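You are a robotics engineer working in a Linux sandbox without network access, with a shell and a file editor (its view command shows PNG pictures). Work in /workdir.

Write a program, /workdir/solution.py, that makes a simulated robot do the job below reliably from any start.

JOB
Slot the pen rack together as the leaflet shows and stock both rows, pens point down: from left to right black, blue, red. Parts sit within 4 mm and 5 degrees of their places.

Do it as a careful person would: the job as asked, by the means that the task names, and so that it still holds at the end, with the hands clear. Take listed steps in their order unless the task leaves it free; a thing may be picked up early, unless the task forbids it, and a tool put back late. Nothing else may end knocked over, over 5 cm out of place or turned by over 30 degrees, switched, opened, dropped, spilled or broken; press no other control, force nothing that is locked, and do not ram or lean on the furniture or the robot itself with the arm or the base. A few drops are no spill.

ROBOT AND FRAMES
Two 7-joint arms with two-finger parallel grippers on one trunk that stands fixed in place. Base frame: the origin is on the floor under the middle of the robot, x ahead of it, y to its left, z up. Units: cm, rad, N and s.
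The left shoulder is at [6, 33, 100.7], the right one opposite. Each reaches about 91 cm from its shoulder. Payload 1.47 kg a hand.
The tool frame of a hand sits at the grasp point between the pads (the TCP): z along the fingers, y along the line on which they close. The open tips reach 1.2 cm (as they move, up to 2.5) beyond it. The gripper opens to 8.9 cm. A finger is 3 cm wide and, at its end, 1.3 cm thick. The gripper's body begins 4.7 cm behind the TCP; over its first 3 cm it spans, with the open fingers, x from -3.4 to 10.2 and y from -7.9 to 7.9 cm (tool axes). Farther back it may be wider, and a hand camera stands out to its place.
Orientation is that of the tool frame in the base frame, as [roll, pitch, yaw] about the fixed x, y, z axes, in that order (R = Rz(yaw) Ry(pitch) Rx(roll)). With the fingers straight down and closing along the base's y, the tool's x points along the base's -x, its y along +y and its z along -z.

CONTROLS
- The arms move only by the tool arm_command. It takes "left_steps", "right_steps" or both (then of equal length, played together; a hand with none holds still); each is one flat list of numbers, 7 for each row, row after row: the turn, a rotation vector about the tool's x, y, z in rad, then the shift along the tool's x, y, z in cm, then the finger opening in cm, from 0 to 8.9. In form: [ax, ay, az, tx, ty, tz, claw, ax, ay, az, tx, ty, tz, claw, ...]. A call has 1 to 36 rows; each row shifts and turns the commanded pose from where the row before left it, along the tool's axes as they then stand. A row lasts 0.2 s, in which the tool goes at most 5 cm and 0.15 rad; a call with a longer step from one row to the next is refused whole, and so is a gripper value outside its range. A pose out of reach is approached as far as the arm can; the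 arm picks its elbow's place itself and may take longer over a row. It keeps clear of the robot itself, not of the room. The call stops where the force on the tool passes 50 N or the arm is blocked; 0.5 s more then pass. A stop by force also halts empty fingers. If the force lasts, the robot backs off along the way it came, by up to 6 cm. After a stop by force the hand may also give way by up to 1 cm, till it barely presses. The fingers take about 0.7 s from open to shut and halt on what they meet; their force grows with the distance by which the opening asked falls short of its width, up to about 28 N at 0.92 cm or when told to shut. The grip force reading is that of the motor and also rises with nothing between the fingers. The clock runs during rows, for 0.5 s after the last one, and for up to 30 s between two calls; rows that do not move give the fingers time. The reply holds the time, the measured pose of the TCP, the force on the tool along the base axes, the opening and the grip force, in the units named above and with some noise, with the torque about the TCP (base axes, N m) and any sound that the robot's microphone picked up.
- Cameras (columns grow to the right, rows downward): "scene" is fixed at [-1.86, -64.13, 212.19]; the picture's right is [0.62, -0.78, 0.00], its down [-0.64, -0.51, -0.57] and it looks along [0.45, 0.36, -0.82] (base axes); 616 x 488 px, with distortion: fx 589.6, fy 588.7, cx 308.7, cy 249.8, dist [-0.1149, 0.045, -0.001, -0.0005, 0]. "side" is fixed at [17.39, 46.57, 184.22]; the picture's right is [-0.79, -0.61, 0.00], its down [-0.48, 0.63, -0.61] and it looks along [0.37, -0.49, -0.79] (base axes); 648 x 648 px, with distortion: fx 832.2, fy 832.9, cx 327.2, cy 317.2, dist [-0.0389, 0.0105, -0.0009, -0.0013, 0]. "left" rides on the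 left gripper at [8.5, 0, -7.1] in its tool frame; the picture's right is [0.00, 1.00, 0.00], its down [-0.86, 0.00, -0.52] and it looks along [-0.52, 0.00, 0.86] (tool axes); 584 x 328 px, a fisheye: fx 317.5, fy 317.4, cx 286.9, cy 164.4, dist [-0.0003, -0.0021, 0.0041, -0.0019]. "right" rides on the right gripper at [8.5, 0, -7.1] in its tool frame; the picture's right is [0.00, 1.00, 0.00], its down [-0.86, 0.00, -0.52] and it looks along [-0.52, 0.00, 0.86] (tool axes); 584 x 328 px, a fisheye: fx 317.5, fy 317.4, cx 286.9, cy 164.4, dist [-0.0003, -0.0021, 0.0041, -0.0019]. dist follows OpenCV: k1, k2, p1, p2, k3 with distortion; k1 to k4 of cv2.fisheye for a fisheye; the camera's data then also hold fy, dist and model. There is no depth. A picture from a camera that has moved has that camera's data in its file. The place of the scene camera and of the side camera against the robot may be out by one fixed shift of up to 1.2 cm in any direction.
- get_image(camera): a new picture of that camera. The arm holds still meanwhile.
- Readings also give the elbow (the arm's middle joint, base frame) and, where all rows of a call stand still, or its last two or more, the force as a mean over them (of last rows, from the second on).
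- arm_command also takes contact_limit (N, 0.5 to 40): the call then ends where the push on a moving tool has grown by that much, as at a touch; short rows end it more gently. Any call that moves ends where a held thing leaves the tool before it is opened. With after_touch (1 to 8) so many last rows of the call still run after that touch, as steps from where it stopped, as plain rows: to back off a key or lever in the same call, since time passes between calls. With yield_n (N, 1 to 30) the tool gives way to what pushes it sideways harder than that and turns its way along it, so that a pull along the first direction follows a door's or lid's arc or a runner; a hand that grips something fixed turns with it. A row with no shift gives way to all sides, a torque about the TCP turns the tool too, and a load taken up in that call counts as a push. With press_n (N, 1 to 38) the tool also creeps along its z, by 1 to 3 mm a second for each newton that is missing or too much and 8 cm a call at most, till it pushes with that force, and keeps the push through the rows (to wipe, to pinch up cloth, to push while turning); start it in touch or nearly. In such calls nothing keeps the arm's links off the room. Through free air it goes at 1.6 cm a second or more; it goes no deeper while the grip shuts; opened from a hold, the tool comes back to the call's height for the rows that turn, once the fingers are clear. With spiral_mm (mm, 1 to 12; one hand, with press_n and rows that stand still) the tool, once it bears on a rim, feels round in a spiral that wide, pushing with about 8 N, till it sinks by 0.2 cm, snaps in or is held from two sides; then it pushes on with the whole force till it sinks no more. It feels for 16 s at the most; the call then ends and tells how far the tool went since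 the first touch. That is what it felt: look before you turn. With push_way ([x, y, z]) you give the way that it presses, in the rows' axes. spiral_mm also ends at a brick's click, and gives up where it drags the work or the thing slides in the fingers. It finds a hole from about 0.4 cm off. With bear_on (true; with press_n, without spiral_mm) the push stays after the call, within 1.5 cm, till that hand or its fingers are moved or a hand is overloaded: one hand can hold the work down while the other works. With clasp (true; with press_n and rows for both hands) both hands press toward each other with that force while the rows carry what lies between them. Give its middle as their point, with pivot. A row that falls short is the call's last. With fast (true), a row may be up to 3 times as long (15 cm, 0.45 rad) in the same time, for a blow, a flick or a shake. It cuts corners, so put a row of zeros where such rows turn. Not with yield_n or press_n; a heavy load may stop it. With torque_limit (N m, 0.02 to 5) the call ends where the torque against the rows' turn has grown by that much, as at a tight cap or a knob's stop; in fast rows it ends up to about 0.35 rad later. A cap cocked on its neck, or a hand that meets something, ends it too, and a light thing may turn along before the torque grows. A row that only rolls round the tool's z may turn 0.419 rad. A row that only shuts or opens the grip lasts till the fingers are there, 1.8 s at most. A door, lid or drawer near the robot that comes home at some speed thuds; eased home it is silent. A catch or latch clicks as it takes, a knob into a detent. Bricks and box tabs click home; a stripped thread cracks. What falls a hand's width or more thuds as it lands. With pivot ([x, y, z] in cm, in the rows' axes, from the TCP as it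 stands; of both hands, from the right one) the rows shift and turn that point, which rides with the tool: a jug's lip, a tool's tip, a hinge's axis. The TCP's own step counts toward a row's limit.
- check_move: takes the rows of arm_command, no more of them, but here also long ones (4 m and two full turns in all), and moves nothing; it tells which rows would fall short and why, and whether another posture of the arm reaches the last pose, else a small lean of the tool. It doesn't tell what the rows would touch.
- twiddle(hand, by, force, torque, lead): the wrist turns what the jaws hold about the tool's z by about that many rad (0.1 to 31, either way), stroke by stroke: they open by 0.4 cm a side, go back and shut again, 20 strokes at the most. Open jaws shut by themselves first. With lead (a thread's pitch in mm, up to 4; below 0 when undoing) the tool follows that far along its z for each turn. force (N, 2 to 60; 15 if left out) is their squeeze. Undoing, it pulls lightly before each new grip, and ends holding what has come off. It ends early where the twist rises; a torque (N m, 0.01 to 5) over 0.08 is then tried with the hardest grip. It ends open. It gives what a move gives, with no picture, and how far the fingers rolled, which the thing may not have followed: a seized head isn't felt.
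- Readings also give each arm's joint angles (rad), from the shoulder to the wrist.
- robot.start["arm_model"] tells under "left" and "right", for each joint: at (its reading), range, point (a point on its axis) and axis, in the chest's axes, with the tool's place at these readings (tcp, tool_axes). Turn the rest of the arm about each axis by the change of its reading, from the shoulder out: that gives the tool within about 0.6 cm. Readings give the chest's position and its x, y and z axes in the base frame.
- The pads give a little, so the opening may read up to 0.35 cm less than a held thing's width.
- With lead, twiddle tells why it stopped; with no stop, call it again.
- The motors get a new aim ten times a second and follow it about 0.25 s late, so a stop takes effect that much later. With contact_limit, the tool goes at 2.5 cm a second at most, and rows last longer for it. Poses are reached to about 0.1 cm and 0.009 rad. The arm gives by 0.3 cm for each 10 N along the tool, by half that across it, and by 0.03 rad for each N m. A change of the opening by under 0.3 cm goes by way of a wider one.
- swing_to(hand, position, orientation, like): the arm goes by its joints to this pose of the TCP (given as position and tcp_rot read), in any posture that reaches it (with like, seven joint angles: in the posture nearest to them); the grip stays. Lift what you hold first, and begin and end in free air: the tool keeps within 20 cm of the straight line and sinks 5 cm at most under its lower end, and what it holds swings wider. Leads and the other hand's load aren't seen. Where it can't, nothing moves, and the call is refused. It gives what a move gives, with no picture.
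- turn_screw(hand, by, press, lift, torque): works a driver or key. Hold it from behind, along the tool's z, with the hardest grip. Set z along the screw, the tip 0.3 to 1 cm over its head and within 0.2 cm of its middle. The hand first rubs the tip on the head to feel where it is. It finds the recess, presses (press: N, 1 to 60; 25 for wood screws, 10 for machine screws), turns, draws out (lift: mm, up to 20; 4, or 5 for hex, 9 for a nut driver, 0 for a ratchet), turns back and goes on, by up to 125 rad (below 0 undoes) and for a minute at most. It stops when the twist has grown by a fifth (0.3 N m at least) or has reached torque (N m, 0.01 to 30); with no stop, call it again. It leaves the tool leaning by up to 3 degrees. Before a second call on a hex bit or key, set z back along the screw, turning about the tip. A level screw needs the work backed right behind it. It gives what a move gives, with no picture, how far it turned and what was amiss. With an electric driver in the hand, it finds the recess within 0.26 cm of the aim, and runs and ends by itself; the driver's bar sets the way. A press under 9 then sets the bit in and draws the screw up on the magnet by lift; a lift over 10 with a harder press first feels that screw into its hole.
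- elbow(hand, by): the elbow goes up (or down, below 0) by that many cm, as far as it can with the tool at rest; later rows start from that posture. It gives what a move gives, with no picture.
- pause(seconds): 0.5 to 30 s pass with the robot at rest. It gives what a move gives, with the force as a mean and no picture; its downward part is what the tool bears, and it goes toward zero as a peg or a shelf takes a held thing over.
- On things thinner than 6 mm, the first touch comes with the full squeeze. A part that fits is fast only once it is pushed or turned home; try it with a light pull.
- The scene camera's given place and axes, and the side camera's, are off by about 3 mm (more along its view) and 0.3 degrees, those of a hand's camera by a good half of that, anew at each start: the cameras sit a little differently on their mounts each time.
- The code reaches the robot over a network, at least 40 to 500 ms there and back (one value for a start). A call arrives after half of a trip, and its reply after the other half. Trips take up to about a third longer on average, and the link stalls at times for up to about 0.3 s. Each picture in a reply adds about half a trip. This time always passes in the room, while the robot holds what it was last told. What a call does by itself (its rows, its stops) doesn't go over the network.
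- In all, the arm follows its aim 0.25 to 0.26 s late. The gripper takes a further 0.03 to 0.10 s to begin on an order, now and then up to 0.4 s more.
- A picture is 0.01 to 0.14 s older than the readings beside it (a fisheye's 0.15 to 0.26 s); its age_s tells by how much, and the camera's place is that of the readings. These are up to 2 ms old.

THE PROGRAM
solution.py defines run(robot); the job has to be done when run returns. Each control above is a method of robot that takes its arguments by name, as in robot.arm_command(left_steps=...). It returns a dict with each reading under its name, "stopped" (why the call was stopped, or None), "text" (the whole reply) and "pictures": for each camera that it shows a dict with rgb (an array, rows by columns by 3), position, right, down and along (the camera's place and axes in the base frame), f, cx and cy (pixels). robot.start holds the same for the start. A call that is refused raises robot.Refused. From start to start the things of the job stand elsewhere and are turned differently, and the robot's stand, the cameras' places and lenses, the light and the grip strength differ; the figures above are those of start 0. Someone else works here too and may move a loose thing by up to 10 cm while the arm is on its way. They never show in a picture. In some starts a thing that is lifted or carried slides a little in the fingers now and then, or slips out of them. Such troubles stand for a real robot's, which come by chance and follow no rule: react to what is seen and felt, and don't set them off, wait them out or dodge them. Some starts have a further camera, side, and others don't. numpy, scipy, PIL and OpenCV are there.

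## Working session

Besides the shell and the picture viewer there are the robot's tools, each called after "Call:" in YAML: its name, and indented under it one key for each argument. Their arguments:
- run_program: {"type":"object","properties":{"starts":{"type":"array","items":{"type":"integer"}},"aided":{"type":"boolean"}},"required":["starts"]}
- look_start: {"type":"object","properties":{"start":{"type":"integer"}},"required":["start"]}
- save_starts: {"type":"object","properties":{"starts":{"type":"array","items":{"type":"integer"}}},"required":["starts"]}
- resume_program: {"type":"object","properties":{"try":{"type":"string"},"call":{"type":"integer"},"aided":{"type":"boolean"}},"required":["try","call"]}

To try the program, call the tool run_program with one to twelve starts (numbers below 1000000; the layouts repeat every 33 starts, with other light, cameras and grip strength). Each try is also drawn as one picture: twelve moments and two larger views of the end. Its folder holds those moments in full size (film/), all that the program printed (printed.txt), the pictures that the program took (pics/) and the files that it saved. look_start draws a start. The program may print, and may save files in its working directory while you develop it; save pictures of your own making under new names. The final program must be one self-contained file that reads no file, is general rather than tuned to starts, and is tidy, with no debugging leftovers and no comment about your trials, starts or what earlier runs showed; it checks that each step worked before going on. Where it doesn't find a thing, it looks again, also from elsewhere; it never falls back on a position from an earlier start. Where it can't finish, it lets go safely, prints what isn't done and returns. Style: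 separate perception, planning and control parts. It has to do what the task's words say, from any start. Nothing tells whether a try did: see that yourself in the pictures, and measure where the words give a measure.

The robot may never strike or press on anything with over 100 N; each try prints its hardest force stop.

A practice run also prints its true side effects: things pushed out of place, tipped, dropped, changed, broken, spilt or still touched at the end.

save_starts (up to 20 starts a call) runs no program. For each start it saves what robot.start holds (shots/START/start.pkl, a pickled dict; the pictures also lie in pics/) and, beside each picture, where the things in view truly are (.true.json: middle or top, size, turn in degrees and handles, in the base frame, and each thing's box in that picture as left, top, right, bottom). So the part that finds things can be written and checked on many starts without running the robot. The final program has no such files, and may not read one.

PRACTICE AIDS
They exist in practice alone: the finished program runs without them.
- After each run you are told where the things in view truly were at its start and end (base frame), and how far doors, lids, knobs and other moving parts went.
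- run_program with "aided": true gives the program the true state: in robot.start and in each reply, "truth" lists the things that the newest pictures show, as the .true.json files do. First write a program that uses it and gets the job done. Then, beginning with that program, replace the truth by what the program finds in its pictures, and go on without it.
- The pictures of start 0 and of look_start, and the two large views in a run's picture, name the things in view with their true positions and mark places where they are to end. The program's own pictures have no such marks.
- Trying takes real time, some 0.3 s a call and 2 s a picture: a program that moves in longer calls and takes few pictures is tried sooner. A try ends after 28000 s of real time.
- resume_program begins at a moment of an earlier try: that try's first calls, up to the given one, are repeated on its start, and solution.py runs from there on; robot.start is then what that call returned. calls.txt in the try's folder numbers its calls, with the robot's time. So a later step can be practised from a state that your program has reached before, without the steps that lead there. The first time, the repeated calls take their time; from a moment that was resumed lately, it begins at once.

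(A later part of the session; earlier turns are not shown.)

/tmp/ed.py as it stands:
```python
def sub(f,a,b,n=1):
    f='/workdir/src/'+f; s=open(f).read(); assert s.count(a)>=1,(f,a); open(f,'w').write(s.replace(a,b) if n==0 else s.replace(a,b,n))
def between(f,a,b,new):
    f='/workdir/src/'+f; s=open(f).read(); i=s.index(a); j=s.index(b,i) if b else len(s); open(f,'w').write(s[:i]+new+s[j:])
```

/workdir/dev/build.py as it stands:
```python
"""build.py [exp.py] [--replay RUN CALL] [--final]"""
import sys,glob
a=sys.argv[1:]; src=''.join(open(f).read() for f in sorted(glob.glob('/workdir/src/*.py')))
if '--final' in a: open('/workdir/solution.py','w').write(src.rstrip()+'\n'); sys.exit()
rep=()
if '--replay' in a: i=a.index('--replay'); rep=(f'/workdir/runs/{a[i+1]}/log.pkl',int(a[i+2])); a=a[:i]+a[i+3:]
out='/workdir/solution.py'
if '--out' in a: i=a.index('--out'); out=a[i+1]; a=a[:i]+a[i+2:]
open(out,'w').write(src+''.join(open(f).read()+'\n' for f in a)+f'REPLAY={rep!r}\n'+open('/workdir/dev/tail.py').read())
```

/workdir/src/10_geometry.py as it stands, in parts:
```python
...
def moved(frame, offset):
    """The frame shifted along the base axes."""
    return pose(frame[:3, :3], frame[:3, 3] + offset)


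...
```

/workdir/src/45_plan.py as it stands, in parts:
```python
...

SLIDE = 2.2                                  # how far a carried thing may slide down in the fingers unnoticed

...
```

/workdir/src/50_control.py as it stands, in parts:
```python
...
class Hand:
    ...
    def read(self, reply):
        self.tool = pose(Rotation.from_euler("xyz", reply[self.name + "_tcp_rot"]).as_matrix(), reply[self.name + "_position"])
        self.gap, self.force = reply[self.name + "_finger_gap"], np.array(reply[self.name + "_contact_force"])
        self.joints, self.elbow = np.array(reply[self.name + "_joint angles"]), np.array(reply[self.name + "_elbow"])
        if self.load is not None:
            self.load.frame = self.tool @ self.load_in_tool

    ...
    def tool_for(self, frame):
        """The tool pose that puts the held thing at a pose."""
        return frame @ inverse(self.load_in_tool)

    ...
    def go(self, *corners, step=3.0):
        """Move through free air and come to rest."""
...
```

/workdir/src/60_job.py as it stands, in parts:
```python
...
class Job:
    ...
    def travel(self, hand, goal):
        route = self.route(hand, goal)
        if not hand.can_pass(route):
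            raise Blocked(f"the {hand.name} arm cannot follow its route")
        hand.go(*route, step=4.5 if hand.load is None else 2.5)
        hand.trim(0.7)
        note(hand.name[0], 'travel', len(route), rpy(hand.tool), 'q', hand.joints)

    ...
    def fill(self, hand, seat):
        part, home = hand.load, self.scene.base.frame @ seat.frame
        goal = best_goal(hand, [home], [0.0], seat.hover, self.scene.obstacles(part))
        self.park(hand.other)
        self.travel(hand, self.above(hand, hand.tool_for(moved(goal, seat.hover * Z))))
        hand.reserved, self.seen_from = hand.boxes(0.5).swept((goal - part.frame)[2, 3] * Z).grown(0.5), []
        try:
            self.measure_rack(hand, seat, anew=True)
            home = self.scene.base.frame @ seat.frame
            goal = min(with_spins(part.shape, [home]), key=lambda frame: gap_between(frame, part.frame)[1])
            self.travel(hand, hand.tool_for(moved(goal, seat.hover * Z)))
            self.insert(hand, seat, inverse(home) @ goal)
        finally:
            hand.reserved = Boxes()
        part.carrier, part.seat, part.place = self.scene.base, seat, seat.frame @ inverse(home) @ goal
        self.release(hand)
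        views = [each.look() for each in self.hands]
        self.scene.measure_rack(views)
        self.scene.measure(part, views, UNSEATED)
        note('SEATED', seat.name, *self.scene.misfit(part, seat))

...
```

```bash
cd /workdir && grep -l "left the" runs/*/notes.txt; for r in 020_start8 020_start14; do echo == $r; grep -n -B6 -A1 "left the tool" runs/$r/notes.txt | cut -c1-330; done; cat dev/slides.py
```

```text
runs/010_start20/notes.txt
runs/019_start1/notes.txt
runs/020_start14/notes.txt
runs/020_start8/notes.txt
runs/022_start1/notes.txt
== 020_start8
522-[404 712s] measure pen block [ 67.28 -22.57  73.98   0.01  -0.    -4.35] d [ 0.01 -0.02 -0.01  0.01  0.   -0.04] 372 453 0.81
523-[404 712s] measure pen [ 64.9  -22.38  74.62  -0.04   0.35  -4.35] d [ 0.03 -0.    0.05 -0.09 -0.07 -0.  ] 127 160 0.77
524-[405 715s] trim [-0.04  0.12 -0.18] [0.26 0.07 0.12]
525-[406 718s] r arm_c {'contact_limit': 3.0} [ 64.76 -22.55  87.93] F [ 0.1  0.3 -0.3] gap 2.06 
526-[406 718s] at [-0.03 -0.08 -0.04 -0.16  0.18 -0.2 ]
527-[407 720s] gripped 1.35 [ 0.3 -0.2  0.2] [-0.04 -0.08 -0.03 -0.23  0.18 -0.2 ]
528:[410 727s] r arm_c {} [49.33 -1.88 97.95] F [0.  1.5 0. ] gap 0.0 heard: thud, thud, thud | stopped in row 15 (right hand): the held thing left the tool; the commanded pose is now the measured one
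529-[410 727s] TROUBLE the pen has left the right hand
== 020_start14
85-[89 149s] plate [ 87.54 -51.09  74.25  -0.    -0.    14.91] [ 4  6 36 20] [ 13  40 192 141] 0.17
86-[89 149s] plate [ 83.59 -57.11  75.45  -0.01   0.     0.14] [ 0  0  3 43] [  0  40 145 124] 0.15
87-[89 149s] plate [ 88.09 -54.98  75.45   0.    -0.     8.02] [ 0  0 32  8] [  0  39 145 145] 0.12
88-[91 169s] r travel 1 [  41.07  -41.98  110.95 -179.91   -0.11   -0.11] q [-0.55 -0.39  0.23  2.01  0.09  1.52 -0.34]
89-[93 173s] TROUBLE the left arm fell short of its goal
90-[94 175s] l arm_c {'contact_limit': 8.0} [61.31  8.63 88.28] F [ 0.6 -0.8 -0.6] gap 0.49 
91:[96 178s] l arm_c {} [ 61.74  15.85 105.35] F [-1.4  1.1  2.4] gap 0.0 heard: thud | stopped in row 10 (left hand): the held thing left the tool; the commanded pose is now the measured one
92-[96 178s] TROUBLE the side panel has left the left hand
"""slides.py RUN...: true in-hand changes of held parts"""
exec(open('/workdir/dev/load.py').read())
for r in sys.argv[1:]:
  for d in sorted(glob.glob(f'/workdir/runs/{r}*')):
    try: l=pickle.load(open(d+'/log.pkl','rb'))
    except Exception: continue
    held={}; known={}; out=[]; last=l[0][2]; n_g=0
    for i,(n,k,o) in enumerate(l):
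        if 'time' in o: last=o
        if n=='arm_command':
            for h in SH:
                if h+'_steps' in k:
                    c=k[h+'_steps'][-1]
                    if c==0 and h not in held and o[h+'_finger_gap']>.3:
                        T=toolof(o,h); cand=[t for t in known.get('t',[]) if t['name'] in('side panel','hole plate','header panel') or 'click' in t['name']]
                        t=min(cand,key=lambda t:np.linalg.norm((np.array(t['centre'])-T[:3,3]-T[:3,2]*2)*[1,1,.3])); n_g+=1
                        held[h]=[t['name'],apply(inverse(T),t['centre']),n_g,o['time']]
                    elif c>0: held.pop(h,None)
                    if 'left the tool' in str(o.get('stopped')): out.append(f'LOST {held.get(h,[0,0,0])[0]} #{n_g} call {i} after {o["time"]-held[h][3]:.0f}s'); held.pop(h,None)
        if n in('get_image','start') and o.get('truth'):
            known['t']=o['truth']
            for h,(nm,p,g,t0) in held.items():
                P=[apply(inverse(toolof(last,h)),t['centre']) for t in o['truth'] if t['name']==nm]
                if not P: continue
                q=min(P,key=lambda q:np.linalg.norm(q-p)); e=np.linalg.norm(q-p)
                if .35<e<3.5: out.append(f'{nm[:6]} #{g} call {i} +{last["time"]-t0:.0f}s {np.round(q-p,1)}')
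                if e<3.5: held[h][1]=q
    print(d[14:],n_g,'grips:','; '.join(out))
```

```bash
cd /workdir && cat > /tmp/e1.py <<'EOF'
exec(open('/tmp/ed.py').read())
sub('60_job.py','''            self.travel(hand, hand.tool_for(moved(goal, seat.hover * Z)))
            self.insert''','''            hover = hand.tool_for(moved(goal, seat.hover * Z))
            hand.go(moved(hover, max(0.0, hand.aim[2, 3] - hover[2, 3]) * Z), hover, step=1.0)
            self.insert''')
sub('45_plan.py','SLIDE = 2.2 ','SLIDE = 1.8 ')
EOF
python3 /tmp/e1.py && OMP_NUM_THREADS=1 python3 dev/dry.py 0 11 && python3 dev/build.py
```

```text
 0 ok sim 655 cpu 69 pics 159 calls 255 si:l0.5 si:l-0.1 ho:r0.7 ho:r0.6 he:r0.9 pe:r1.0 pe:r0.7 pe:l0.7 pe:r1.2 pe:r1.1 pe:r1.2
11 ok sim 641 cpu 69 pics 159 calls 251 si:l0.1 si:l-0.0 ho:r1.0 ho:r0.4 he:l0.3 pe:r1.0 pe:r0.8 pe:l1.0 pe:r0.9 pe:r1.1 pe:r1.3
```

Call:
run_program:
  starts: [33,34,35,37,38,39,40,43,44,46,49,54]
  aided: true

```text
start 33: the program ran to its end; ended at 1010 s after 560 calls; force stops 0; side effects: none; picture: runs/023_start33/film.png
truly, at the start (base frame, cm): side panel middle [63.3, 18.5, 80.8], turned -18.0 degrees; hole plate middle [78.7, -13.7, 75.4], turned -98.0 degrees; side panel middle [67.6, 17.2, 80.8], turned 162.0 degrees; hole plate middle [84.8, -14.5, 75.4], turned -98.0 degrees; header panel middle [72.2, 15.7, 80.8], turned -108.0 degrees; click pen middle [61.3, -31.6, 81.7], turned -59.0 degrees; click pen middle [63.5, -35.1, 81.7], turned 11.0 degrees; click pen middle [65.6, -38.6, 81.7], turned 81.0 degrees; click pen middle [65.2, -29.0, 81.7], turned 151.0 degrees; click pen middle [67.4, -32.7, 81.7], turned -139.0 degrees; click pen middle [69.7, -36.4, 81.7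], turned -69.0 degrees; arm sleeve pack middle [38.0, 60.0, 98.1], turned -6.0 degrees; arm sleeve pack middle [22.0, 60.0, 98.1], turned -1.0 degrees; date bag middle [36.0, 60.6, 65.4], turned 3.0 degrees; arm sleeve pack middle [6.0, 60.0, 98.1], turned 4.0 degrees
truly, at the end (base frame, cm): side panel middle [65.9, -14.6, 80.8], turned -90.0 degrees; hole plate middle [67.5, -8.1, 83.6], turned -90.0 degrees; side panel middle [65.9, -1.4, 80.8], turned -90.0 degrees; hole plate middle [62.0, -8.1, 80.2], turned -90.0 degrees; header panel middle [70.9, -8.0, 89.0], turned -90.0 degrees; click pen middle [67.9, -11.4, 85.5], turned -14.0 degrees; click pen middle [62.3, -4.8, 82.1], turned -34.0 degrees; click pen middle [67.9, -7.8, 85.5], turned -10.0 degrees; click pen middle [61.6, -7.8, 82.1], turned 150.0 degrees; click pen middle [62.3, -11.8, 82.1], turned 54.0 degrees; click pen middle [67.2, -4.9, 85.5], turned -116.0 degrees; arm sleeve pack middle [38.0, 60.0, 98.1], turned -6.0 degrees; arm sleeve pack middle [22.0, 60.0, 98.1], turned -1.0 degrees; arm sleeve pack middle [6.0, 60.0, 98.1], turned 4.0 degrees; pen block middle [65.4, -34.0, 76.5], turned -59.0 degrees
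Trouble: the pen is not where it was. Looking again.

start 34: the program ran to its end; ended at 883 s after 542 calls; force stops 0; side effects: none; picture: runs/023_start34/film.png
truly, at the start (base frame, cm): side panel middle [57.1, 26.6, 80.8], turned 0.0 degrees; hole plate middle [72.9, -3.1, 75.4], turned -94.0 degrees; side panel middle [61.6, 26.6, 80.8], turned -180.0 degrees; hole plate middle [79.1, -3.5, 75.4], turned -94.0 degrees; header panel middle [66.5, 26.6, 80.8], turned -90.0 degrees; click pen middle [57.8, -13.7, 81.7], turned -115.0 degrees; click pen middle [56.2, -17.5, 81.7], turned -45.0 degrees; click pen middle [54.5, -21.1, 81.7], turned 25.0 degrees; click pen middle [62.2, -15.5, 81.7], turned 95.0 degrees; click pen middle [60.3, -19.4, 81.7], turned 165.0 degrees; click pen middle [58.6, -23.3, 81.7], turned -125.0 degrees; arm sleeve pack middle [33.0, 70.0, 97.6]; arm sleeve pack middle [17.0, 70.0, 98.1], turned -1.0 degrees; pen block middle [58.3, -18.4, 76.5], turned -115.0 degrees; date bag middle [31.0, 70.6, 65.4], turned 3.0 degrees; pen rack base middle [61.0, 2.0, 76.7], turned -90.0 degrees
truly, at the end (base frame, cm): side panel middle [60.9, -4.6, 80.8], turned -90.0 degrees; hole plate middle [62.5, 2.0, 83.6], turned -90.0 degrees; side panel middle [60.9, 8.6, 80.8], turned -90.0 degrees; hole plate middle [56.9, 1.9, 80.2], turned -90.0 degrees; header panel middle [65.9, 2.0, 89.0], turned -90.0 degrees; click pen middle [63.0, -1.9, 85.5], turned -14.0 degrees; click pen middle [56.7, 5.7, 82.1], turned -51.0 degrees; click pen middle [62.9, 2.1, 85.5], turned -38.0 degrees; click pen middle [56.9, 2.1, 82.1], turned -71.0 degrees; click pen middle [56.7, -1.3, 82.1], turned 54.0 degrees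; click pen middle [62.4, 5.6, 85.5], turned 160.0 degrees; arm sleeve pack middle [33.0, 70.0, 97.6]; arm sleeve pack middle [17.0, 70.0, 98.1], turned -1.0 degrees; panel holder middle [61.6, 26.6, 75.0], turned -90.0 degrees
Trouble: there is no free way for the arm. Looking again.

start 35: the program ran to its end; ended at 879 s after 534 calls; force stops 0; side effects: none; picture: runs/023_start35/film.png
truly, at the start (base frame, cm): side panel middle [65.6, 23.8, 80.8], turned -2.0 degrees; hole plate middle [74.5, -0.9, 75.4], turned -96.0 degrees; side panel middle [70.1, 23.6, 80.8], turned 178.0 degrees; hole plate middle [80.6, -1.5, 75.4], turned -96.0 degrees; header panel middle [74.9, 23.4, 80.8], turned -92.0 degrees; click pen middle [58.0, -19.0, 81.7], turned -118.0 degrees; click pen middle [56.2, -22.7, 81.7], turned -48.0 degrees; click pen middle [54.2, -26.3, 81.7], turned 22.0 degrees; click pen middle [62.3, -21.1, 81.7], turned 92.0 degrees; click pen middle [60.2, -24.9, 81.7], turned 162.0 degrees; click pen middle [58.3, -28.7, 81.7], turned -128.0 degrees; pen rack base middle [61.0, 2.0, 76.7], turned -90.0 degrees; panel holder middle [70.1, 23.6, 75.0], turned -92.0 degrees
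truly, at the end (base frame, cm): side panel middle [60.9, -4.6, 80.8], turned -90.0 degrees; hole plate middle [62.6, 2.0, 83.6], turned -89.0 degrees; side panel middle [60.9, 8.6, 80.8], turned -90.0 degrees; hole plate middle [56.9, 2.0, 80.2], turned -90.0 degrees; header panel middle [65.9, 2.0, 89.0], turned -90.0 degrees; click pen middle [63.0, -1.9, 85.5], turned -14.0 degrees; click pen middle [57.2, 5.2, 82.1], turned -50.0 degrees; click pen middle [62.9, 2.2, 85.5], turned -36.0 degrees; click pen middle [56.7, 1.8, 82.1], turned 30.0 degrees; click pen middle [57.2, -1.6, 82.1], turned 55.0 degrees; click pen middle [62.1, 6.0, 85.5], turned 166.0 degrees; arm sleeve pack middle [33.0, 70.0, 98.1], turned -6.0 degrees; arm sleeve pack middle [17.0, 70.0, 98.1], turned -1.0 degrees; pen block middle [58.3, -23.8, 76.5], turned -118.0 degrees
Trouble: the pen is not where it was. Looking again.

start 37: the program ran to its end; ended at 808 s after 448 calls; force stops 0; side effects: none; picture: runs/023_start37/film.png
truly, at the start (base frame, cm): side panel middle [60.6, 28.5, 80.8], turned 19.0 degrees; hole plate middle [81.5, 1.0, 75.4], turned -71.0 degrees; side panel middle [64.8, 30.0, 80.8], turned -161.0 degrees; hole plate middle [87.4, 3.0, 75.4], turned -71.0 degrees; header panel middle [69.4, 31.5, 80.8], turned -71.0 degrees; click pen middle [63.5, -11.6, 81.7], turned -100.0 degrees; click pen middle [63.0, -15.7, 81.7], turned -30.0 degrees; click pen middle [62.3, -19.7, 81.7], turned 40.0 degrees; click pen middle [68.2, -12.2, 81.7], turned 110.0 degrees; click pen middle [67.5, -16.4, 81.7], turned -180.0 degrees; click pen middle [66.9, -20.7, 81.7], turned -110.0 degrees; panel holder middle [64.8, 30.0, 75.0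], turned -71.0 degrees; pen rack base middle [66.0, 7.0, 76.7], turned -90.0 degrees
truly, at the end (base frame, cm): side panel middle [68.1, 0.1, 80.8], turned -88.0 degrees; hole plate middle [63.9, 6.6, 80.2], turned -87.0 degrees; side panel middle [67.6, 13.3, 80.8], turned -87.0 degrees; hole plate middle [69.5, 6.7, 83.6], turned -88.0 degrees; header panel middle [74.6, 28.1, 75.7], turned -73.0 degrees; click pen middle [63.5, -11.6, 81.7], turned -100.0 degrees; click pen middle [63.0, -15.7, 81.7], turned -30.0 degrees; click pen middle [62.3, -19.7, 81.7], turned 40.0 degrees; click pen middle [68.2, -12.2, 81.7], turned 110.0 degrees; click pen middle [67.5, -16.4, 81.7], turned -180.0 degrees; click pen middle [66.9, -20.7, 81.7], turned -110.0 degrees; arm sleeve pack middle [38.0, 75.0, 98.1], turned -6.0 degrees; arm sleeve pack middle [22.0, 75.0, 98.1], turned -1.0 degrees; panel holder middle [64.8, 30.0, 75.0], turned -71.0 degrees
Trouble: the right side panel does not go in. Looking again.
Trouble: no part for the back hole plate is to be seen. Looking again.
Trouble: the header has left the left hand. Looking again.
Trouble: no part for the header is to be seen. Looking again.

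start 38: the program ran to its end; ended at 947 s after 577 calls; force stops 0; side effects: none; picture: runs/023_start38/film.png
truly, at the start (base frame, cm): side panel middle [61.4, 35.1, 80.8], turned 8.0 degrees; hole plate middle [82.8, 17.7, 75.4], turned -76.0 degrees; side panel middle [65.9, 35.7, 80.8], turned -172.0 degrees; hole plate middle [88.8, 19.3, 75.4], turned -76.0 degrees; header panel middle [70.7, 36.4, 80.8], turned -82.0 degrees; click pen middle [61.1, -1.8, 81.7], turned -98.0 degrees; click pen middle [60.7, -5.9, 81.7], turned -28.0 degrees; click pen middle [60.0, -9.9, 81.7], turned 42.0 degrees; click pen middle [65.8, -2.3, 81.7], turned 112.0 degrees; click pen middle [65.2, -6.6, 81.7], turned -178.0 degrees; click pen middle [64.7, -10.8, 81.7], turned -108.0 degrees; panel holder middle [65.9, 35.7, 75.0], turned -82.0 degrees; pen rack base middle [66.0, 12.0, 76.7], turned -90.0 degrees
truly, at the end (base frame, cm): side panel middle [66.0, 5.4, 80.8], turned -90.0 degrees; hole plate middle [62.0, 12.0, 80.2], turned -90.0 degrees; side panel middle [66.0, 18.6, 80.8], turned -90.0 degrees; hole plate middle [67.6, 11.9, 83.6], turned -90.0 degrees; header panel middle [71.0, 12.0, 89.0], turned -90.0 degrees; click pen middle [62.5, 8.7, 82.1], turned 15.0 degrees; click pen middle [61.9, 15.7, 82.1], turned -34.0 degrees; click pen middle [67.8, 11.9, 85.5], turned -7.0 degrees; click pen middle [62.2, 12.4, 82.1], turned 140.0 degrees; click pen middle [67.9, 8.7, 85.5], turned 83.0 degrees; click pen middle [67.2, 15.8, 85.5], turned 155.0 degrees; arm sleeve pack middle [38.0, 80.0, 98.1], turned -6.0 degrees; arm sleeve pack middle [22.0, 80.0, 98.1], turned -1.0 degrees; panel holder middle [65.9, 35.7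, 75.0], turned -82.0 degrees
Trouble: the pen is not where it was. Looking again.

start 39: the program ran to its end; ended at 1113 s after 689 calls; force stops 0; side effects: click pen black is still touched; picture: runs/023_start39/film.png
truly, at the start (base frame, cm): side panel middle [63.8, 31.0, 80.8], turned -20.0 degrees; hole plate middle [79.6, -3.4, 75.4], turned -90.0 degrees; side panel middle [68.0, 29.5, 80.8], turned 160.0 degrees; hole plate middle [85.8, -3.4, 75.4], turned -90.0 degrees; header panel middle [72.6, 27.9, 80.8], turned -110.0 degrees; click pen middle [66.0, -7.4, 81.7], turned -101.0 degrees; click pen middle [65.4, -11.4, 81.7], turned -31.0 degrees; click pen middle [64.6, -15.4, 81.7], turned 39.0 degrees; click pen middle [70.7, -8.0, 81.7], turned 109.0 degrees; click pen middle [69.9, -12.2, 81.7], turned 179.0 degrees; click pen middle [69.2, -16.5, 81.7], turned -111.0 degrees; panel holder middle [68.0, 29.5, 75.0], turned -110.0 degrees; pen block middle [67.6, -11.8, 76.5], turned -101.0 degrees; pen rack base middle [66.0, 7.0, 76.7], turned -90.0 degrees
truly, at the end (base frame, cm): side panel middle [66.3, 13.7, 80.8], turned -91.0 degrees; hole plate middle [62.3, 7.2, 80.3], turned -91.0 degrees; side panel middle [66.1, 0.5, 80.8], turned -91.0 degrees; hole plate middle [67.9, 7.2, 83.7], turned -91.0 degrees; header panel middle [71.2, 7.0, 89.1], turned -91.0 degrees; click pen middle [68.3, 3.8, 85.5], turned -45.0 degrees; click pen middle [62.3, 11.1, 86.1], turned -32.0 degrees; click pen middle [68.3, 7.4, 85.5], turned -40.0 degrees; click pen middle [62.8, 7.6, 82.1], turned 13.0 degrees; click pen middle [62.2, 3.6, 82.1], turned 98.0 degrees; click pen middle [67.6, 10.5, 85.5], turned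 171.0 degrees; pen rack base middle [66.2, 7.0, 76.7], turned -91.0 degrees; panel holder middle [68.1, 29.5, 75.0], turned -109.0 degrees; pen block middle [67.6, -11.8, 76.5], turned -100.0 degrees; plate rest middle [82.7, -3.4, 74.6], turned -90.0 degrees; leaflet middle [105.0, -2.1, 87.3], turned -94.0 degrees
Trouble: the hole plate has left the left hand. Looking again.
Trouble: the pen is not where it was. Looking again.
Trouble: the pen is not where it was. Looking again.
Trouble: the base is not where it was. Looking again.
travel
    route = self.route(hand, goal)
  File "solution.py", line 1660, in route
    return plan_route(hand.body(), hand.aim, goal, obstacles)
  File "solution.py", line 1339, in plan_route
    raise Blocked("there is no free way for the arm")
<run_path>.Blocked: there is no free way for the arm

start 40: the program ran to its end; ended at 1167 s after 630 calls; force stops 0; side effects: none; picture: runs/023_start40/film.png
truly, at the start (base frame, cm): side panel middle [62.2, 23.6, 80.8], turned 25.0 degrees; hole plate middle [78.1, -3.2, 75.4], turned -91.0 degrees; side panel middle [66.3, 25.5, 80.8], turned -155.0 degrees; hole plate middle [84.3, -3.3, 75.4], turned -91.0 degrees; header panel middle [70.7, 27.5, 80.8], turned -65.0 degrees; click pen middle [68.7, -16.9, 81.7], turned -95.0 degrees; click pen middle [68.5, -21.0, 81.7], turned -25.0 degrees; click pen middle [68.1, -25.0, 81.7], turned 45.0 degrees; click pen middle [73.4, -17.1, 81.7], turned 115.0 degrees; click pen middle [73.0, -21.4, 81.7], turned -175.0 degrees; click pen middle [72.7, -25.7, 81.7], turned -105.0 degrees; arm sleeve pack middle [38.0, 65.0, 98.1], turned -6.0 degrees; arm sleeve pack middle [22.0, 65.0, 98.1], turned -1.0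 degrees; date bag middle [36.0, 65.6, 65.4], turned 3.0 degrees
truly, at the end (base frame, cm): side panel middle [65.9, -9.6, 80.8], turned -90.0 degrees; hole plate middle [62.0, -3.0, 80.2], turned -90.0 degrees; side panel middle [66.0, 3.6, 80.8], turned -90.0 degrees; hole plate middle [67.6, -3.0, 83.6], turned -90.0 degrees; header panel middle [71.0, -3.0, 89.0], turned -90.0 degrees; click pen middle [61.5, -6.9, 82.1], turned -150.0 degrees; click pen middle [62.1, 0.5, 82.1], turned -49.0 degrees; click pen middle [67.9, -2.9, 85.5], turned -26.0 degrees; click pen middle [61.8, -2.8, 82.1], turned -29.0 degrees; click pen middle [67.6, -6.7, 85.5], turned 161.0 degrees; click pen middle [67.6, 0.7, 85.5], turned 171.0 degrees; arm sleeve pack middle [38.0, 65.0, 98.1], turned -6.0 degrees; arm sleeve pack middle [22.0, 65.0, 98.1], turned -1.0 degrees
Trouble: the left side panel does not go in. Looking again.
Trouble: the left arm fell short of its goal. Looking again.

start 43: the program ran to its end; ended at 942 s after 549 calls; force stops 0; side effects: none; picture: runs/023_start43/film.png
truly, at the start (base frame, cm): side panel middle [65.4, 29.5, 80.8], turned 9.0 degrees; hole plate middle [80.9, 4.8, 75.4], turned -95.0 degrees; side panel middle [69.8, 30.2, 80.8], turned -171.0 degrees; hole plate middle [87.1, 4.2, 75.4], turned -95.0 degrees; header panel middle [74.6, 30.9, 80.8], turned -81.0 degrees; click pen middle [64.6, -13.6, 81.7], turned -73.0 degrees; click pen middle [65.9, -17.5, 81.7], turned -3.0 degrees; click pen middle [67.1, -21.4, 81.7], turned 67.0 degrees; click pen middle [69.0, -12.0, 81.7], turned 137.0 degrees; click pen middle [70.3, -16.1, 81.7], turned -153.0 degrees; click pen middle [71.7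, -20.2, 81.7], turned -83.0 degrees; arm sleeve pack middle [37.7, 70.0, 97.6]; arm sleeve pack middle [22.0, 70.0, 98.1], turned -1.0 degrees; arm sleeve pack middle [6.0, 70.0, 98.1], turned 4.0 degrees; pen block middle [68.1, -16.8, 76.5], turned -73.0 degrees; date bag middle [36.0, 70.6, 65.4], turned 3.0 degrees
truly, at the end (base frame, cm): side panel middle [65.9, -4.6, 80.8], turned -90.0 degrees; hole plate middle [67.5, 2.0, 83.6], turned -90.0 degrees; side panel middle [65.9, 8.6, 80.8], turned -90.0 degrees; hole plate middle [62.0, 2.0, 80.2], turned -90.0 degrees; header panel middle [70.9, 2.1, 89.0], turned -90.0 degrees; click pen middle [67.3, -1.9, 85.5], turned -59.0 degrees; click pen middle [67.8, 6.0, 85.5], turned 33.0 degrees; click pen middle [67.8, 2.1, 85.5], turned 21.0 degrees; click pen middle [61.6, 1.8, 82.1], turned 152.0 degrees; click pen middle [62.1, -1.4, 82.1], turned -125.0 degrees; click pen middle [61.5, 6.0, 82.0], turned 158.0 degrees; arm sleeve pack middle [37.7, 70.0, 97.6]; arm sleeve pack middle [22.0, 70.0, 98.1], turned -1.0 degrees

start 44: the program ran to its end; ended at 816 s after 517 calls; force stops 0; side effects: click pen black is still touched; picture: runs/023_start44/film.png
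truly, at the start (base frame, cm): side panel middle [62.8, 18.4, 80.8], turned 13.0 degrees; hole plate middle [81.8, -15.9, 75.4], turned -60.0 degrees; side panel middle [67.2, 19.3, 80.8], turned -167.0 degrees; hole plate middle [87.1, -12.8, 75.4], turned -60.0 degrees; header panel middle [71.9, 20.4, 80.8], turned -77.0 degrees; click pen middle [65.5, -22.1, 81.7], turned -79.0 degrees; click pen middle [66.4, -26.1, 81.7], turned -9.0 degrees; click pen middle [67.2, -30.1, 81.7], turned 61.0 degrees; click pen middle [70.1, -20.9, 81.7], turned 131.0 degrees; click pen middle [70.9, -25.2, 81.7], turned -159.0 degrees; click pen middle [71.9, -29.4, 81.7], turned -89.0 degrees; pen block middle [68.7, -25.6, 76.5], turned -79.0 degrees; pen rack base middle [66.0, -8.0, 76.7], turned -90.0 degrees; panel holder middle [67.2, 19.3, 75.0], turned -77.0 degrees; arm sleeve pack middle [38.0, 60.0, 98.1], turned -6.0 degrees
truly, at the end (base frame, cm): side panel middle [66.1, -14.3, 80.8], turned -90.0 degrees; hole plate middle [62.0, -7.7, 80.2], turned -89.0 degrees; side panel middle [65.9, -1.1, 80.8], turned -89.0 degrees; hole plate middle [67.7, -7.7, 83.6], turned -90.0 degrees; header panel middle [71.0, -7.6, 89.0], turned -89.0 degrees; click pen middle [67.5, -10.9, 85.5], turned -14.0 degrees; click pen middle [67.5, -3.7, 85.5], turned 25.0 degrees; click pen middle [68.0, -7.3, 85.5], turned 23.0 degrees; click pen middle [62.5, -7.4, 82.1], turned 1.0 degrees; click pen middle [70.9, -25.2, 81.7], turned -159.0 degrees; click pen middle [39.3, -42.1, 107.9], turned -161.0 degrees; arm sleeve pack middle [38.0, 60.0, 98.1], turned -6.0 degrees; arm sleeve pack middle [22.0, 60.0, 98.1], turned -1.0 degrees; arm sleeve pack middle [6.0,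 60.0, 98.1], turned 4.0 degrees
Trouble: the pen is not where it was. Looking again.
Trouble: the pen is not where it was. Looking again.
Trouble: the pen is not where it was. Looking again.
Trouble: the pen is not where it was. Looking again.

start 46: the program ran to its end; ended at 985 s after 585 calls; force stops 0; side effects: none; picture: runs/023_start46/film.png
truly, at the start (base frame, cm): side panel middle [56.5, 24.1, 80.8], turned -14.0 degrees; hole plate middle [76.0, -7.0, 75.4], turned -88.0 degrees; side panel middle [60.9, 23.0, 80.8], turned 166.0 degrees; hole plate middle [82.2, -6.7, 75.4], turned -88.0 degrees; header panel middle [65.6, 21.8, 80.8], turned -104.0 degrees; click pen middle [60.6, -17.1, 81.7], turned -88.0 degrees; click pen middle [60.8, -21.2, 81.7], turned -18.0 degrees; click pen middle [60.9, -25.3, 81.7], turned 52.0 degrees; click pen middle [65.3, -16.7, 81.7], turned 122.0 degrees; click pen middle [65.4, -21.1, 81.7], turned -168.0 degrees; click pen middle [65.6, -25.4, 81.7], turned -98.0 degrees; panel holder middle [60.9, 23.0, 75.0], turned -104.0 degrees; pen rack base middle [61.0, -3.0, 76.7], turned -90.0 degrees
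truly, at the end (base frame, cm): side panel middle [61.0, -9.6, 80.8], turned -90.0 degrees; hole plate middle [62.6, -3.0, 83.6], turned -90.0 degrees; side panel middle [61.0, 3.6, 80.8], turned -90.0 degrees; hole plate middle [57.0, -3.1, 80.2], turned -90.0 degrees; header panel middle [66.1, -3.0, 89.0], turned -90.0 degrees; click pen middle [63.1, -6.9, 85.5], turned -15.0 degrees; click pen middle [56.8, 0.6, 82.1], turned -67.0 degrees; click pen middle [63.0, -3.2, 85.5], turned 2.0 degrees; click pen middle [57.4, -2.8, 82.1], turned 3.0 degrees; click pen middle [57.3, -6.3, 82.1], turned 96.0 degrees; click pen middle [62.2, 1.0, 85.5], turned 153.0 degrees; arm sleeve pack middle [33.0, 65.0, 98.1], turned -6.0 degrees; arm sleeve pack middle [17.0, 65.0, 98.1], turned -1.0 degrees
Trouble: the pen is not where it was. Looking again.

start 49: the program ran to its end; ended at 1120 s after 649 calls; force stops 0; side effects: none; picture: runs/023_start49/film.png
truly, at the start (base frame, cm): side panel middle [65.2, 15.8, 80.8], turned -3.0 degrees; hole plate middle [72.5, -4.7, 75.4], turned -90.0 degrees; side panel middle [69.7, 15.6, 80.8], turned 177.0 degrees; hole plate middle [78.7, -4.7, 75.4], turned -90.0 degrees; header panel middle [74.6, 15.3, 80.8], turned -93.0 degrees; click pen middle [58.6, -23.3, 81.7], turned -70.0 degrees; click pen middle [60.2, -27.1, 81.7], turned 0.0 degrees; click pen middle [61.6, -30.9, 81.7], turned 70.0 degrees; click pen middle [63.0, -21.4, 81.7], turned 140.0 degrees; click pen middle [64.4, -25.5, 81.7], turned -150.0 degrees; click pen middle [66.0, -29.5, 81.7], turned -80.0 degrees; arm sleeve pack middle [33.0, 60.0, 98.1], turned -6.0 degrees; pen block middle [62.3, -26.3, 76.5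], turned -70.0 degrees; arm sleeve pack middle [17.0, 60.0, 98.1], turned -1.0 degrees; pen rack base middle [61.0, -8.0, 76.7], turned -90.0 degrees; date bag middle [31.0, 60.6, 65.4], turned 3.0 degrees
truly, at the end (base frame, cm): side panel middle [60.9, -14.6, 80.8], turned -90.0 degrees; hole plate middle [57.0, -8.0, 80.2], turned -90.0 degrees; side panel middle [60.9, -1.4, 80.8], turned -90.0 degrees; hole plate middle [62.5, -7.9, 83.6], turned -90.0 degrees; header panel middle [65.9, -8.0, 89.0], turned -90.0 degrees; click pen middle [62.3, -11.3, 85.5], turned -13.0 degrees; click pen middle [56.8, -4.3, 82.1], turned -67.0 degrees; click pen middle [62.9, -7.7, 85.5], turned -10.0 degrees; click pen middle [57.0, -8.2, 82.1], turned 14.0 degrees; click pen middle [56.9, -12.0, 82.1], turned -110.0 degrees; click pen middle [62.7, -3.9, 85.5], turned 148.0 degrees; arm sleeve pack middle [33.0, 60.0, 98.1], turned -6.0 degrees; arm sleeve pack middle [17.0, 60.0, 98.1], turned -1.0 degrees; pen block middle [62.3, -26.3, 76.5], turned -70.0 degrees
Trouble: the pen is not where it was. Looking again.

start 54: the program ran to its end; ended at 1144 s after 656 calls; force stops 0; side effects: none; picture: runs/023_start54/film.png
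truly, at the start (base frame, cm): side panel middle [63.0, 26.0, 80.8], turned -37.0 degrees; hole plate middle [80.1, -1.4, 75.4], turned -89.0 degrees; side panel middle [66.6, 23.3, 80.8], turned 143.0 degrees; hole plate middle [86.3, -1.4, 75.4], turned -89.0 degrees; header panel middle [70.5, 20.3, 80.8], turned -127.0 degrees; click pen middle [68.6, -21.2, 81.7], turned -93.0 degrees; click pen middle [68.5, -25.3, 81.7], turned -23.0 degrees; click pen middle [68.3, -29.3, 81.7], turned 47.0 degrees; click pen middle [73.3, -21.1, 81.7], turned 117.0 degrees; click pen middle [73.1, -25.5, 81.7], turned -173.0 degrees; click pen middle [73.0, -29.8, 81.7], turned -103.0 degrees; arm sleeve pack middle [38.0, 65.0, 98.1], turned -6.0 degrees; arm sleeve pack middle [22.0, 65.0, 98.1], turned -1.0 degrees; arm sleeve pack middle [6.0, 65.0, 98.1], turned 4.0 degrees; date bag middle [36.0, 65.6, 65.4], turned 3.0 degrees
truly, at the end (base frame, cm): side panel middle [66.5, -9.0, 80.8], turned -90.0 degrees; hole plate middle [68.2, -2.4, 83.6], turned -90.0 degrees; side panel middle [66.6, 4.2, 80.8], turned -90.0 degrees; hole plate middle [62.6, -2.3, 80.2], turned -90.0 degrees; header panel middle [71.6, -2.4, 89.0], turned -90.0 degrees; click pen middle [68.7, -5.6, 85.5], turned -15.0 degrees; click pen middle [62.4, 1.5, 82.1], turned -72.0 degrees; click pen middle [68.6, -2.6, 85.5], turned -7.0 degrees; click pen middle [62.4, -2.5, 82.1], turned 28.0 degrees; click pen middle [62.6, -5.8, 82.1], turned 69.0 degrees; click pen middle [68.1, 1.4, 85.5], turned 142.0 degrees; arm sleeve pack middle [38.0, 65.0, 98.1], turned -6.0 degrees; arm sleeve pack middle [22.0, 65.0, 98.1], turned -1.0 degrees; arm sleeve pack middle [6.0, 65.0, 98.1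], turned 4.0 degrees
Trouble: the hole plate has left the right hand. Looking again.
```

```bash
cd /workdir && python3 dev/slides.py 023 | cut -c1-420; for s in 33 35 38 46 44; do echo == $s; grep -B4 "TROUBLE" runs/023_start$s/notes.txt | cut -c1-200 | head -12; done
```

```text
023_start33 11 grips: 
023_start34 11 grips: header #5 call 244 +3s [-0.   0.5 -0.1]
023_start35 11 grips: 
023_start37 7 grips: LOST header panel #7 call 423 after 6s
023_start38 12 grips: header #6 call 271 +3s [-0.   0.4 -0. ]
023_start39 13 grips: LOST hole plate #1 call 73 after 13s
023_start40 11 grips: header #5 call 331 +3s [-0.1  0.4 -0.1]
023_start43 12 grips: header #6 call 269 +3s [-0.   0.5 -0. ]
023_start44 10 grips: side p #2 call 125 +3s [-0.3  0.1  2.2]; header #5 call 254 +3s [-0.1  0.4 -0.1]
023_start46 11 grips: header #5 call 267 +3s [-0.   0.5 -0.1]
023_start49 12 grips: header #6 call 334 +3s [ 0.   0.8 -0. ]
023_start54 12 grips: header #6 call 374 +3s [-0.  -0.4 -0. ]
== 33
[420 728s] measure hole plate [67.59 -8.07 83.71  0.22  0.11  0.29] d [ 0.   -0.01  0.01  0.09  0.01 -0.11] 85 97 0.83
[420 728s] measure side panel [65.98 -1.35 74.64  0.27  0.14  0.08] d [ 0.01  0.02 -0.    0.21  0.05  0.09] 81 123 0.63
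[420 728s] measure side panel [ 65.92 -14.57  74.65   0.09  -0.09   0.08] d [-0.    0.01  0.02 -0.03  0.    0.03] 72 85 0.8
[420 728s] measure pen [ 62.09 -11.6   75.14   0.15   0.4  165.  ] d [ 0.  0. -0. -0.  0. -0.] 0 0 0.0
[420 728s] TROUBLE the pen is not where it was
== 35
[402 620s] measure hole plate [62.58  2.03 83.59  0.3  -0.12  0.63] d [ 0.01 -0.01 -0.02  0.33  0.57  0.01] 140 172 0.79
[402 620s] measure side panel [61.09  8.58 74.56 -0.21  0.21 -0.07] d [ 0.15  0.01 -0.03 -0.09  0.27  0.05] 37 64 0.54
[402 620s] measure side panel [61.   -4.59 74.56 -0.23 -0.13  0.02] d [0.04 0.02 0.01 0.02 0.12 0.13] 52 70 0.69
[402 620s] measure pen [ 57.27  -1.58  84.15   0.12  -0.41 -14.74] d [-0.05  0.01  0.03  0.04  0.02  0.  ] 34 75 0.42
[402 620s] TROUBLE the pen is not where it was
== 38
[518 808s] measure hole plate [67.62 11.94 83.63 -0.04 -0.04 -0.3 ] d [-0.   -0.02  0.01 -0.04 -0.63 -0.01] 108 124 0.84
[518 808s] measure side panel [66.   18.59 74.61  0.19  0.05 -0.26] d [-0.01  0.02 -0.01  0.12 -0.05 -0.02] 22 23 0.79
[518 808s] measure side panel [65.99  5.38 74.61 -0.05  0.18 -0.05] d [ 0.01 -0.01  0.01  0.05  0.03  0.08] 30 33 0.79
[518 808s] measure pen [ 61.49  15.98  75.08  -0.17   3.09 -44.96] d [-0.61 -0.05  0.13 -0.02  3.3  -0.  ] 17 36 0.41
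[518 808s] TROUBLE the pen is not where it was
== 46
[369 573s] measure hole plate [62.64 -3.07 83.62 -0.12 -0.24  0.12] d [-0.12  0.03 -0.03 -0.26 -0.29  0.17] 70 86 0.77
[369 573s] measure side panel [61.06  3.57 74.57 -0.05  0.01 -0.35] d [ 0.    0.03 -0.01 -0.01  0.01 -0.14] 114 149 0.74
[369 573s] measure side panel [61.02 -9.6  74.59  0.19  0.23 -0.04] d [-0.   -0.01 -0.03 -0.02  0.4   0.1 ] 70 87 0.76
[369 573s] measure pen [62.48 -3.03 78.29  0.17  0.57 14.91] d [-0.19  0.    0.01  0.    0.87 -0.  ] 3 3 0.38
[369 573s] TROUBLE the pen is not where it was
== 44
[458 693s] measure hole plate [67.66 -7.68 83.63  0.08 -0.    0.43] d [-0.01  0.01  0.02 -0.27 -0.1  -0.09] 87 93 0.89
[458 693s] measure side panel [65.93 -0.98 74.6   0.54  0.06  0.82] d [-0.03 -0.01  0.01 -0.04 -0.05 -0.02] 20 27 0.62
[458 693s] measure side panel [ 66.12 -14.18  74.59   0.4    0.17   0.92] d [-0.01  0.01  0.02 -0.1   0.05  0.17] 40 52 0.7
[458 693s] measure pen [ 62.27  -4.85  84.52   0.48  -6.59 -74.11] d [ 0.89  0.19  0.26  0.74 -6.51  0.  ] 10 18 0.43
[458 693s] TROUBLE the pen is not where it was
--
[474 728s] measure hole plate [67.67 -7.69 83.67  0.07  0.06  0.41] d [0.   0.   0.   0.01 0.05 0.04] 87 92 0.9
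[474 728s] measure side panel [65.95 -0.99 74.64  0.48  0.05  0.68] d [ 0.   -0.01  0.   -0.05 -0.01 -0.07] 19 27 0.59
[474 728s] measure side panel [ 66.13 -14.19  74.61   0.43   0.09   0.83] d [ 0.   -0.   -0.02  0.04 -0.09 -0.02] 38 51 0.68
[474 728s] measure pen [ 62.32  -4.86  84.43   0.23  -5.98 -74.48] d [ 0.84  0.07  0.25  0.21 -5.89 -0.  ] 10 18 0.43
[474 728s] TROUBLE the pen is not where it was
--
```

```bash
cd /workdir && grep -n "pick \|TROUBLE\|SEATED\|laid" runs/023_start44/notes.txt | cut -c1-170; awk '/^\[44[0-9]|^\[45[0-9]/' runs/023_start44/notes.txt | cut -c1-190 | tail -24; cat dev/pics.py
```

```text
70:[55 111s] pick side panel left 0.14 [  3.2   0.    9.3 180.   25.  180. ] 0.5
144:[111 182s] SEATED right side panel [0.01 0.01 0.03] [-2.05 -0.27 -0.12]
145:[111 182s] pick side panel left -0.02 [  4.2   0.   12.4 180.  -10.    0. ] 0.5
199:[153 244s] SEATED left side panel [-0.    0.02  0.02] [ 0.28 -0.03  0.01]
200:[153 244s] pick hole plate right 1.07 [  0.19   0.     2.33 180.   -20.     0.  ] 5.74
260:[197 303s] SEATED front hole plate [0.03 0.04 0.03] [ 0.03 -0.07  0.1 ]
261:[197 303s] pick hole plate right 0.38 [ -0.08   6.32   2.6  180.   -27.5    0.  ] 3.9700000000000006
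326:[240 362s] SEATED back hole plate [ 0.03 -0.02  0.02] [ 0.01  0.17 -0.29]
327:[240 362s] pick header left 0.58 [  0.    3.   11.3 180.  -35.  -90. ] 0.5
399:[283 428s] SEATED header [ 0.06 -0.1  -0.08] [-0.09 -0.14  0.01]
400:[283 428s] pick pen right 0.87 [ -0.44   0.    11.52 180.   -20.     0.  ] 1.1
460:[320 488s] SEATED black pen of the back row [ 0.04 -0.05  0.01] [-1.14 -2.32 -0.  ]
461:[320 488s] pick pen right 0.78 [ -0.44   0.    11.52 180.   -20.     0.  ] 1.1
531:[361 546s] SEATED blue pen of the back row [0.17 0.21 0.55] [-1.37  1.36 -0.  ]
532:[361 546s] pick pen left 0.98 [ -0.65   0.    10.53 180.   -30.     0.  ] 1.1
593:[399 598s] SEATED red pen of the back row [ 0.3   0.08 -0.03] [ 0.34 -1.61  0.  ]
594:[399 598s] pick pen right 0.94 [ -0.44   0.    12.42 180.   -20.     0.  ] 1.1
665:[441 662s] SEATED blue pen of the front row [-0.12 -0.22  0.  ] [-1.6   3.62  0.  ]
666:[441 662s] pick pen right 1.13 [ -0.75   0.    10.46 180.   -35.     0.  ] 1.1
689:[458 693s] TROUBLE the pen is not where it was
711:[474 728s] TROUBLE the pen is not where it was
733:[490 763s] TROUBLE the pen is not where it was
773:[515 808s] TROUBLE the pen is not where it was
[441 662s] pick pen right 1.13 [ -0.75   0.    10.46 180.   -35.     0.  ] 1.1
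[443 669s] trim [-0.13 -0.12  0.06] [-0.09 -0.    0.4 ]
[443 669s] l travel 1 [ 40.87  41.88 111.06 179.91   0.     0.4 ] q [-0.2  -0.39 -0.04  2.01 -0.01  1.52 -0.23]
[445 672s] trim [-0.07  0.05  0.06] [0.25 0.44 0.02]
[445 672s] r travel 2 [ 66.67 -27.44  91.86 170.4  -23.78  15.58] q [ 0.02  0.27  0.09  2.01 -0.28  0.44  0.09]
[446 672s] measure pen block [ 68.72 -25.59  73.99  -0.    -0.01  11.06] d [ 0.01 -0.01  0.   -0.01 -0.01 -0.2 ] 141 168 0.82
[446 672s] measure pen [ 71.89 -29.27  74.61  -0.18   0.12  11.06] d [-0.11  0.   -0.01 -0.13  0.14  0.  ] 61 80 0.72
[449 676s] trim [ 0.02 -0.1  -0.1 ] [-0.09 -0.23 -0.  ]
[449 676s] r travel 2 [ 71.87 -30.07  90.97 179.79 -34.72  86.17] q [-0.52  0.83  0.6   1.24  0.19  1.18 -1.66]
[450 676s] measure pen block [ 68.7  -25.57  73.99  -0.    -0.01  11.19] d [-0.01  0.02 -0.    0.   -0.    0.14] 262 313 0.82
[450 676s] measure pen [ 71.88 -29.25  74.61  -0.1    0.17  11.19] d [-0.01 -0.    0.    0.08  0.05  0.  ] 86 118 0.7
[451 678s] trim [-0.04 -0.02  0.01] [-0.15 -0.29 -0.14]
[452 681s] r arm_c {'contact_limit': 3.0} [ 71.8  -29.91  84.97] F [-0.3  0.8 -0.4] gap 2.11 
[452 681s] at [-0.02 -0.06  0.12  0.26  0.04  0.27]
[453 682s] gripped 1.03 [1.4 0.6 0. ] [-0.01 -0.03  0.12  0.34  0.04 -0.01]
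[456 693s] trim [-0.12 -0.   -0.03] [0.08 0.22 0.23]
[456 693s] r travel 3 [ 61.7   -3.36  94.62 179.68 -35.12 -73.91] q [ 0.66  0.83  0.07  0.96 -0.6   1.64  2.06]
[458 693s] measure base [66.   -7.59 73.99  0.04  0.    0.79] d [ 0.01  0.02 -0.03  0.27 -0.01  0.11] 424 639 0.66
[458 693s] measure hole plate [61.99 -7.72 80.18  0.04 -0.2   1.05] d [-0.02 -0.01 -0.03 -0.25  0.07  0.45] 73 87 0.79
[458 693s] measure hole plate [67.66 -7.68 83.63  0.08 -0.    0.43] d [-0.01  0.01  0.02 -0.27 -0.1  -0.09] 87 93 0.89
[458 693s] measure side panel [65.93 -0.98 74.6   0.54  0.06  0.82] d [-0.03 -0.01  0.01 -0.04 -0.05 -0.02] 20 27 0.62
[458 693s] measure side panel [ 66.12 -14.18  74.59   0.4    0.17   0.92] d [-0.01  0.01  0.02 -0.1   0.05  0.17] 40 52 0.7
[458 693s] measure pen [ 62.27  -4.85  84.52   0.48  -6.59 -74.11] d [ 0.89  0.19  0.26  0.74 -6.51  0.  ] 10 18 0.43
[458 693s] TROUBLE the pen is not where it was
"""pics.py RUN CALL...: the pictures of these calls (or the next ones) on one sheet v/a.png"""
import pickle,cv2,numpy as np,sys
l=pickle.load(open(f'/workdir/runs/{sys.argv[1]}/log.pkl','rb')); ims=[]
for c in map(int,sys.argv[2:]):
    while l[c][0]!='get_image': c+=1
    im=np.ascontiguousarray(list(l[c][2]['pictures'].values())[0]['rgb'][...,::-1]); im=cv2.resize(im,(584,328)); cv2.putText(im,f'{c} {l[c][1]["camera"]}',(4,16),0,.55,(0,255,255),2); ims.append(im)
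n=3 if len(ims)>4 else 2
ims+=[0*ims[0]]*(-len(ims)%n)
cv2.imwrite('/workdir/v/a.png',np.vstack([np.hstack(ims[i:i+n]) for i in range(0,len(ims),n)]))
```

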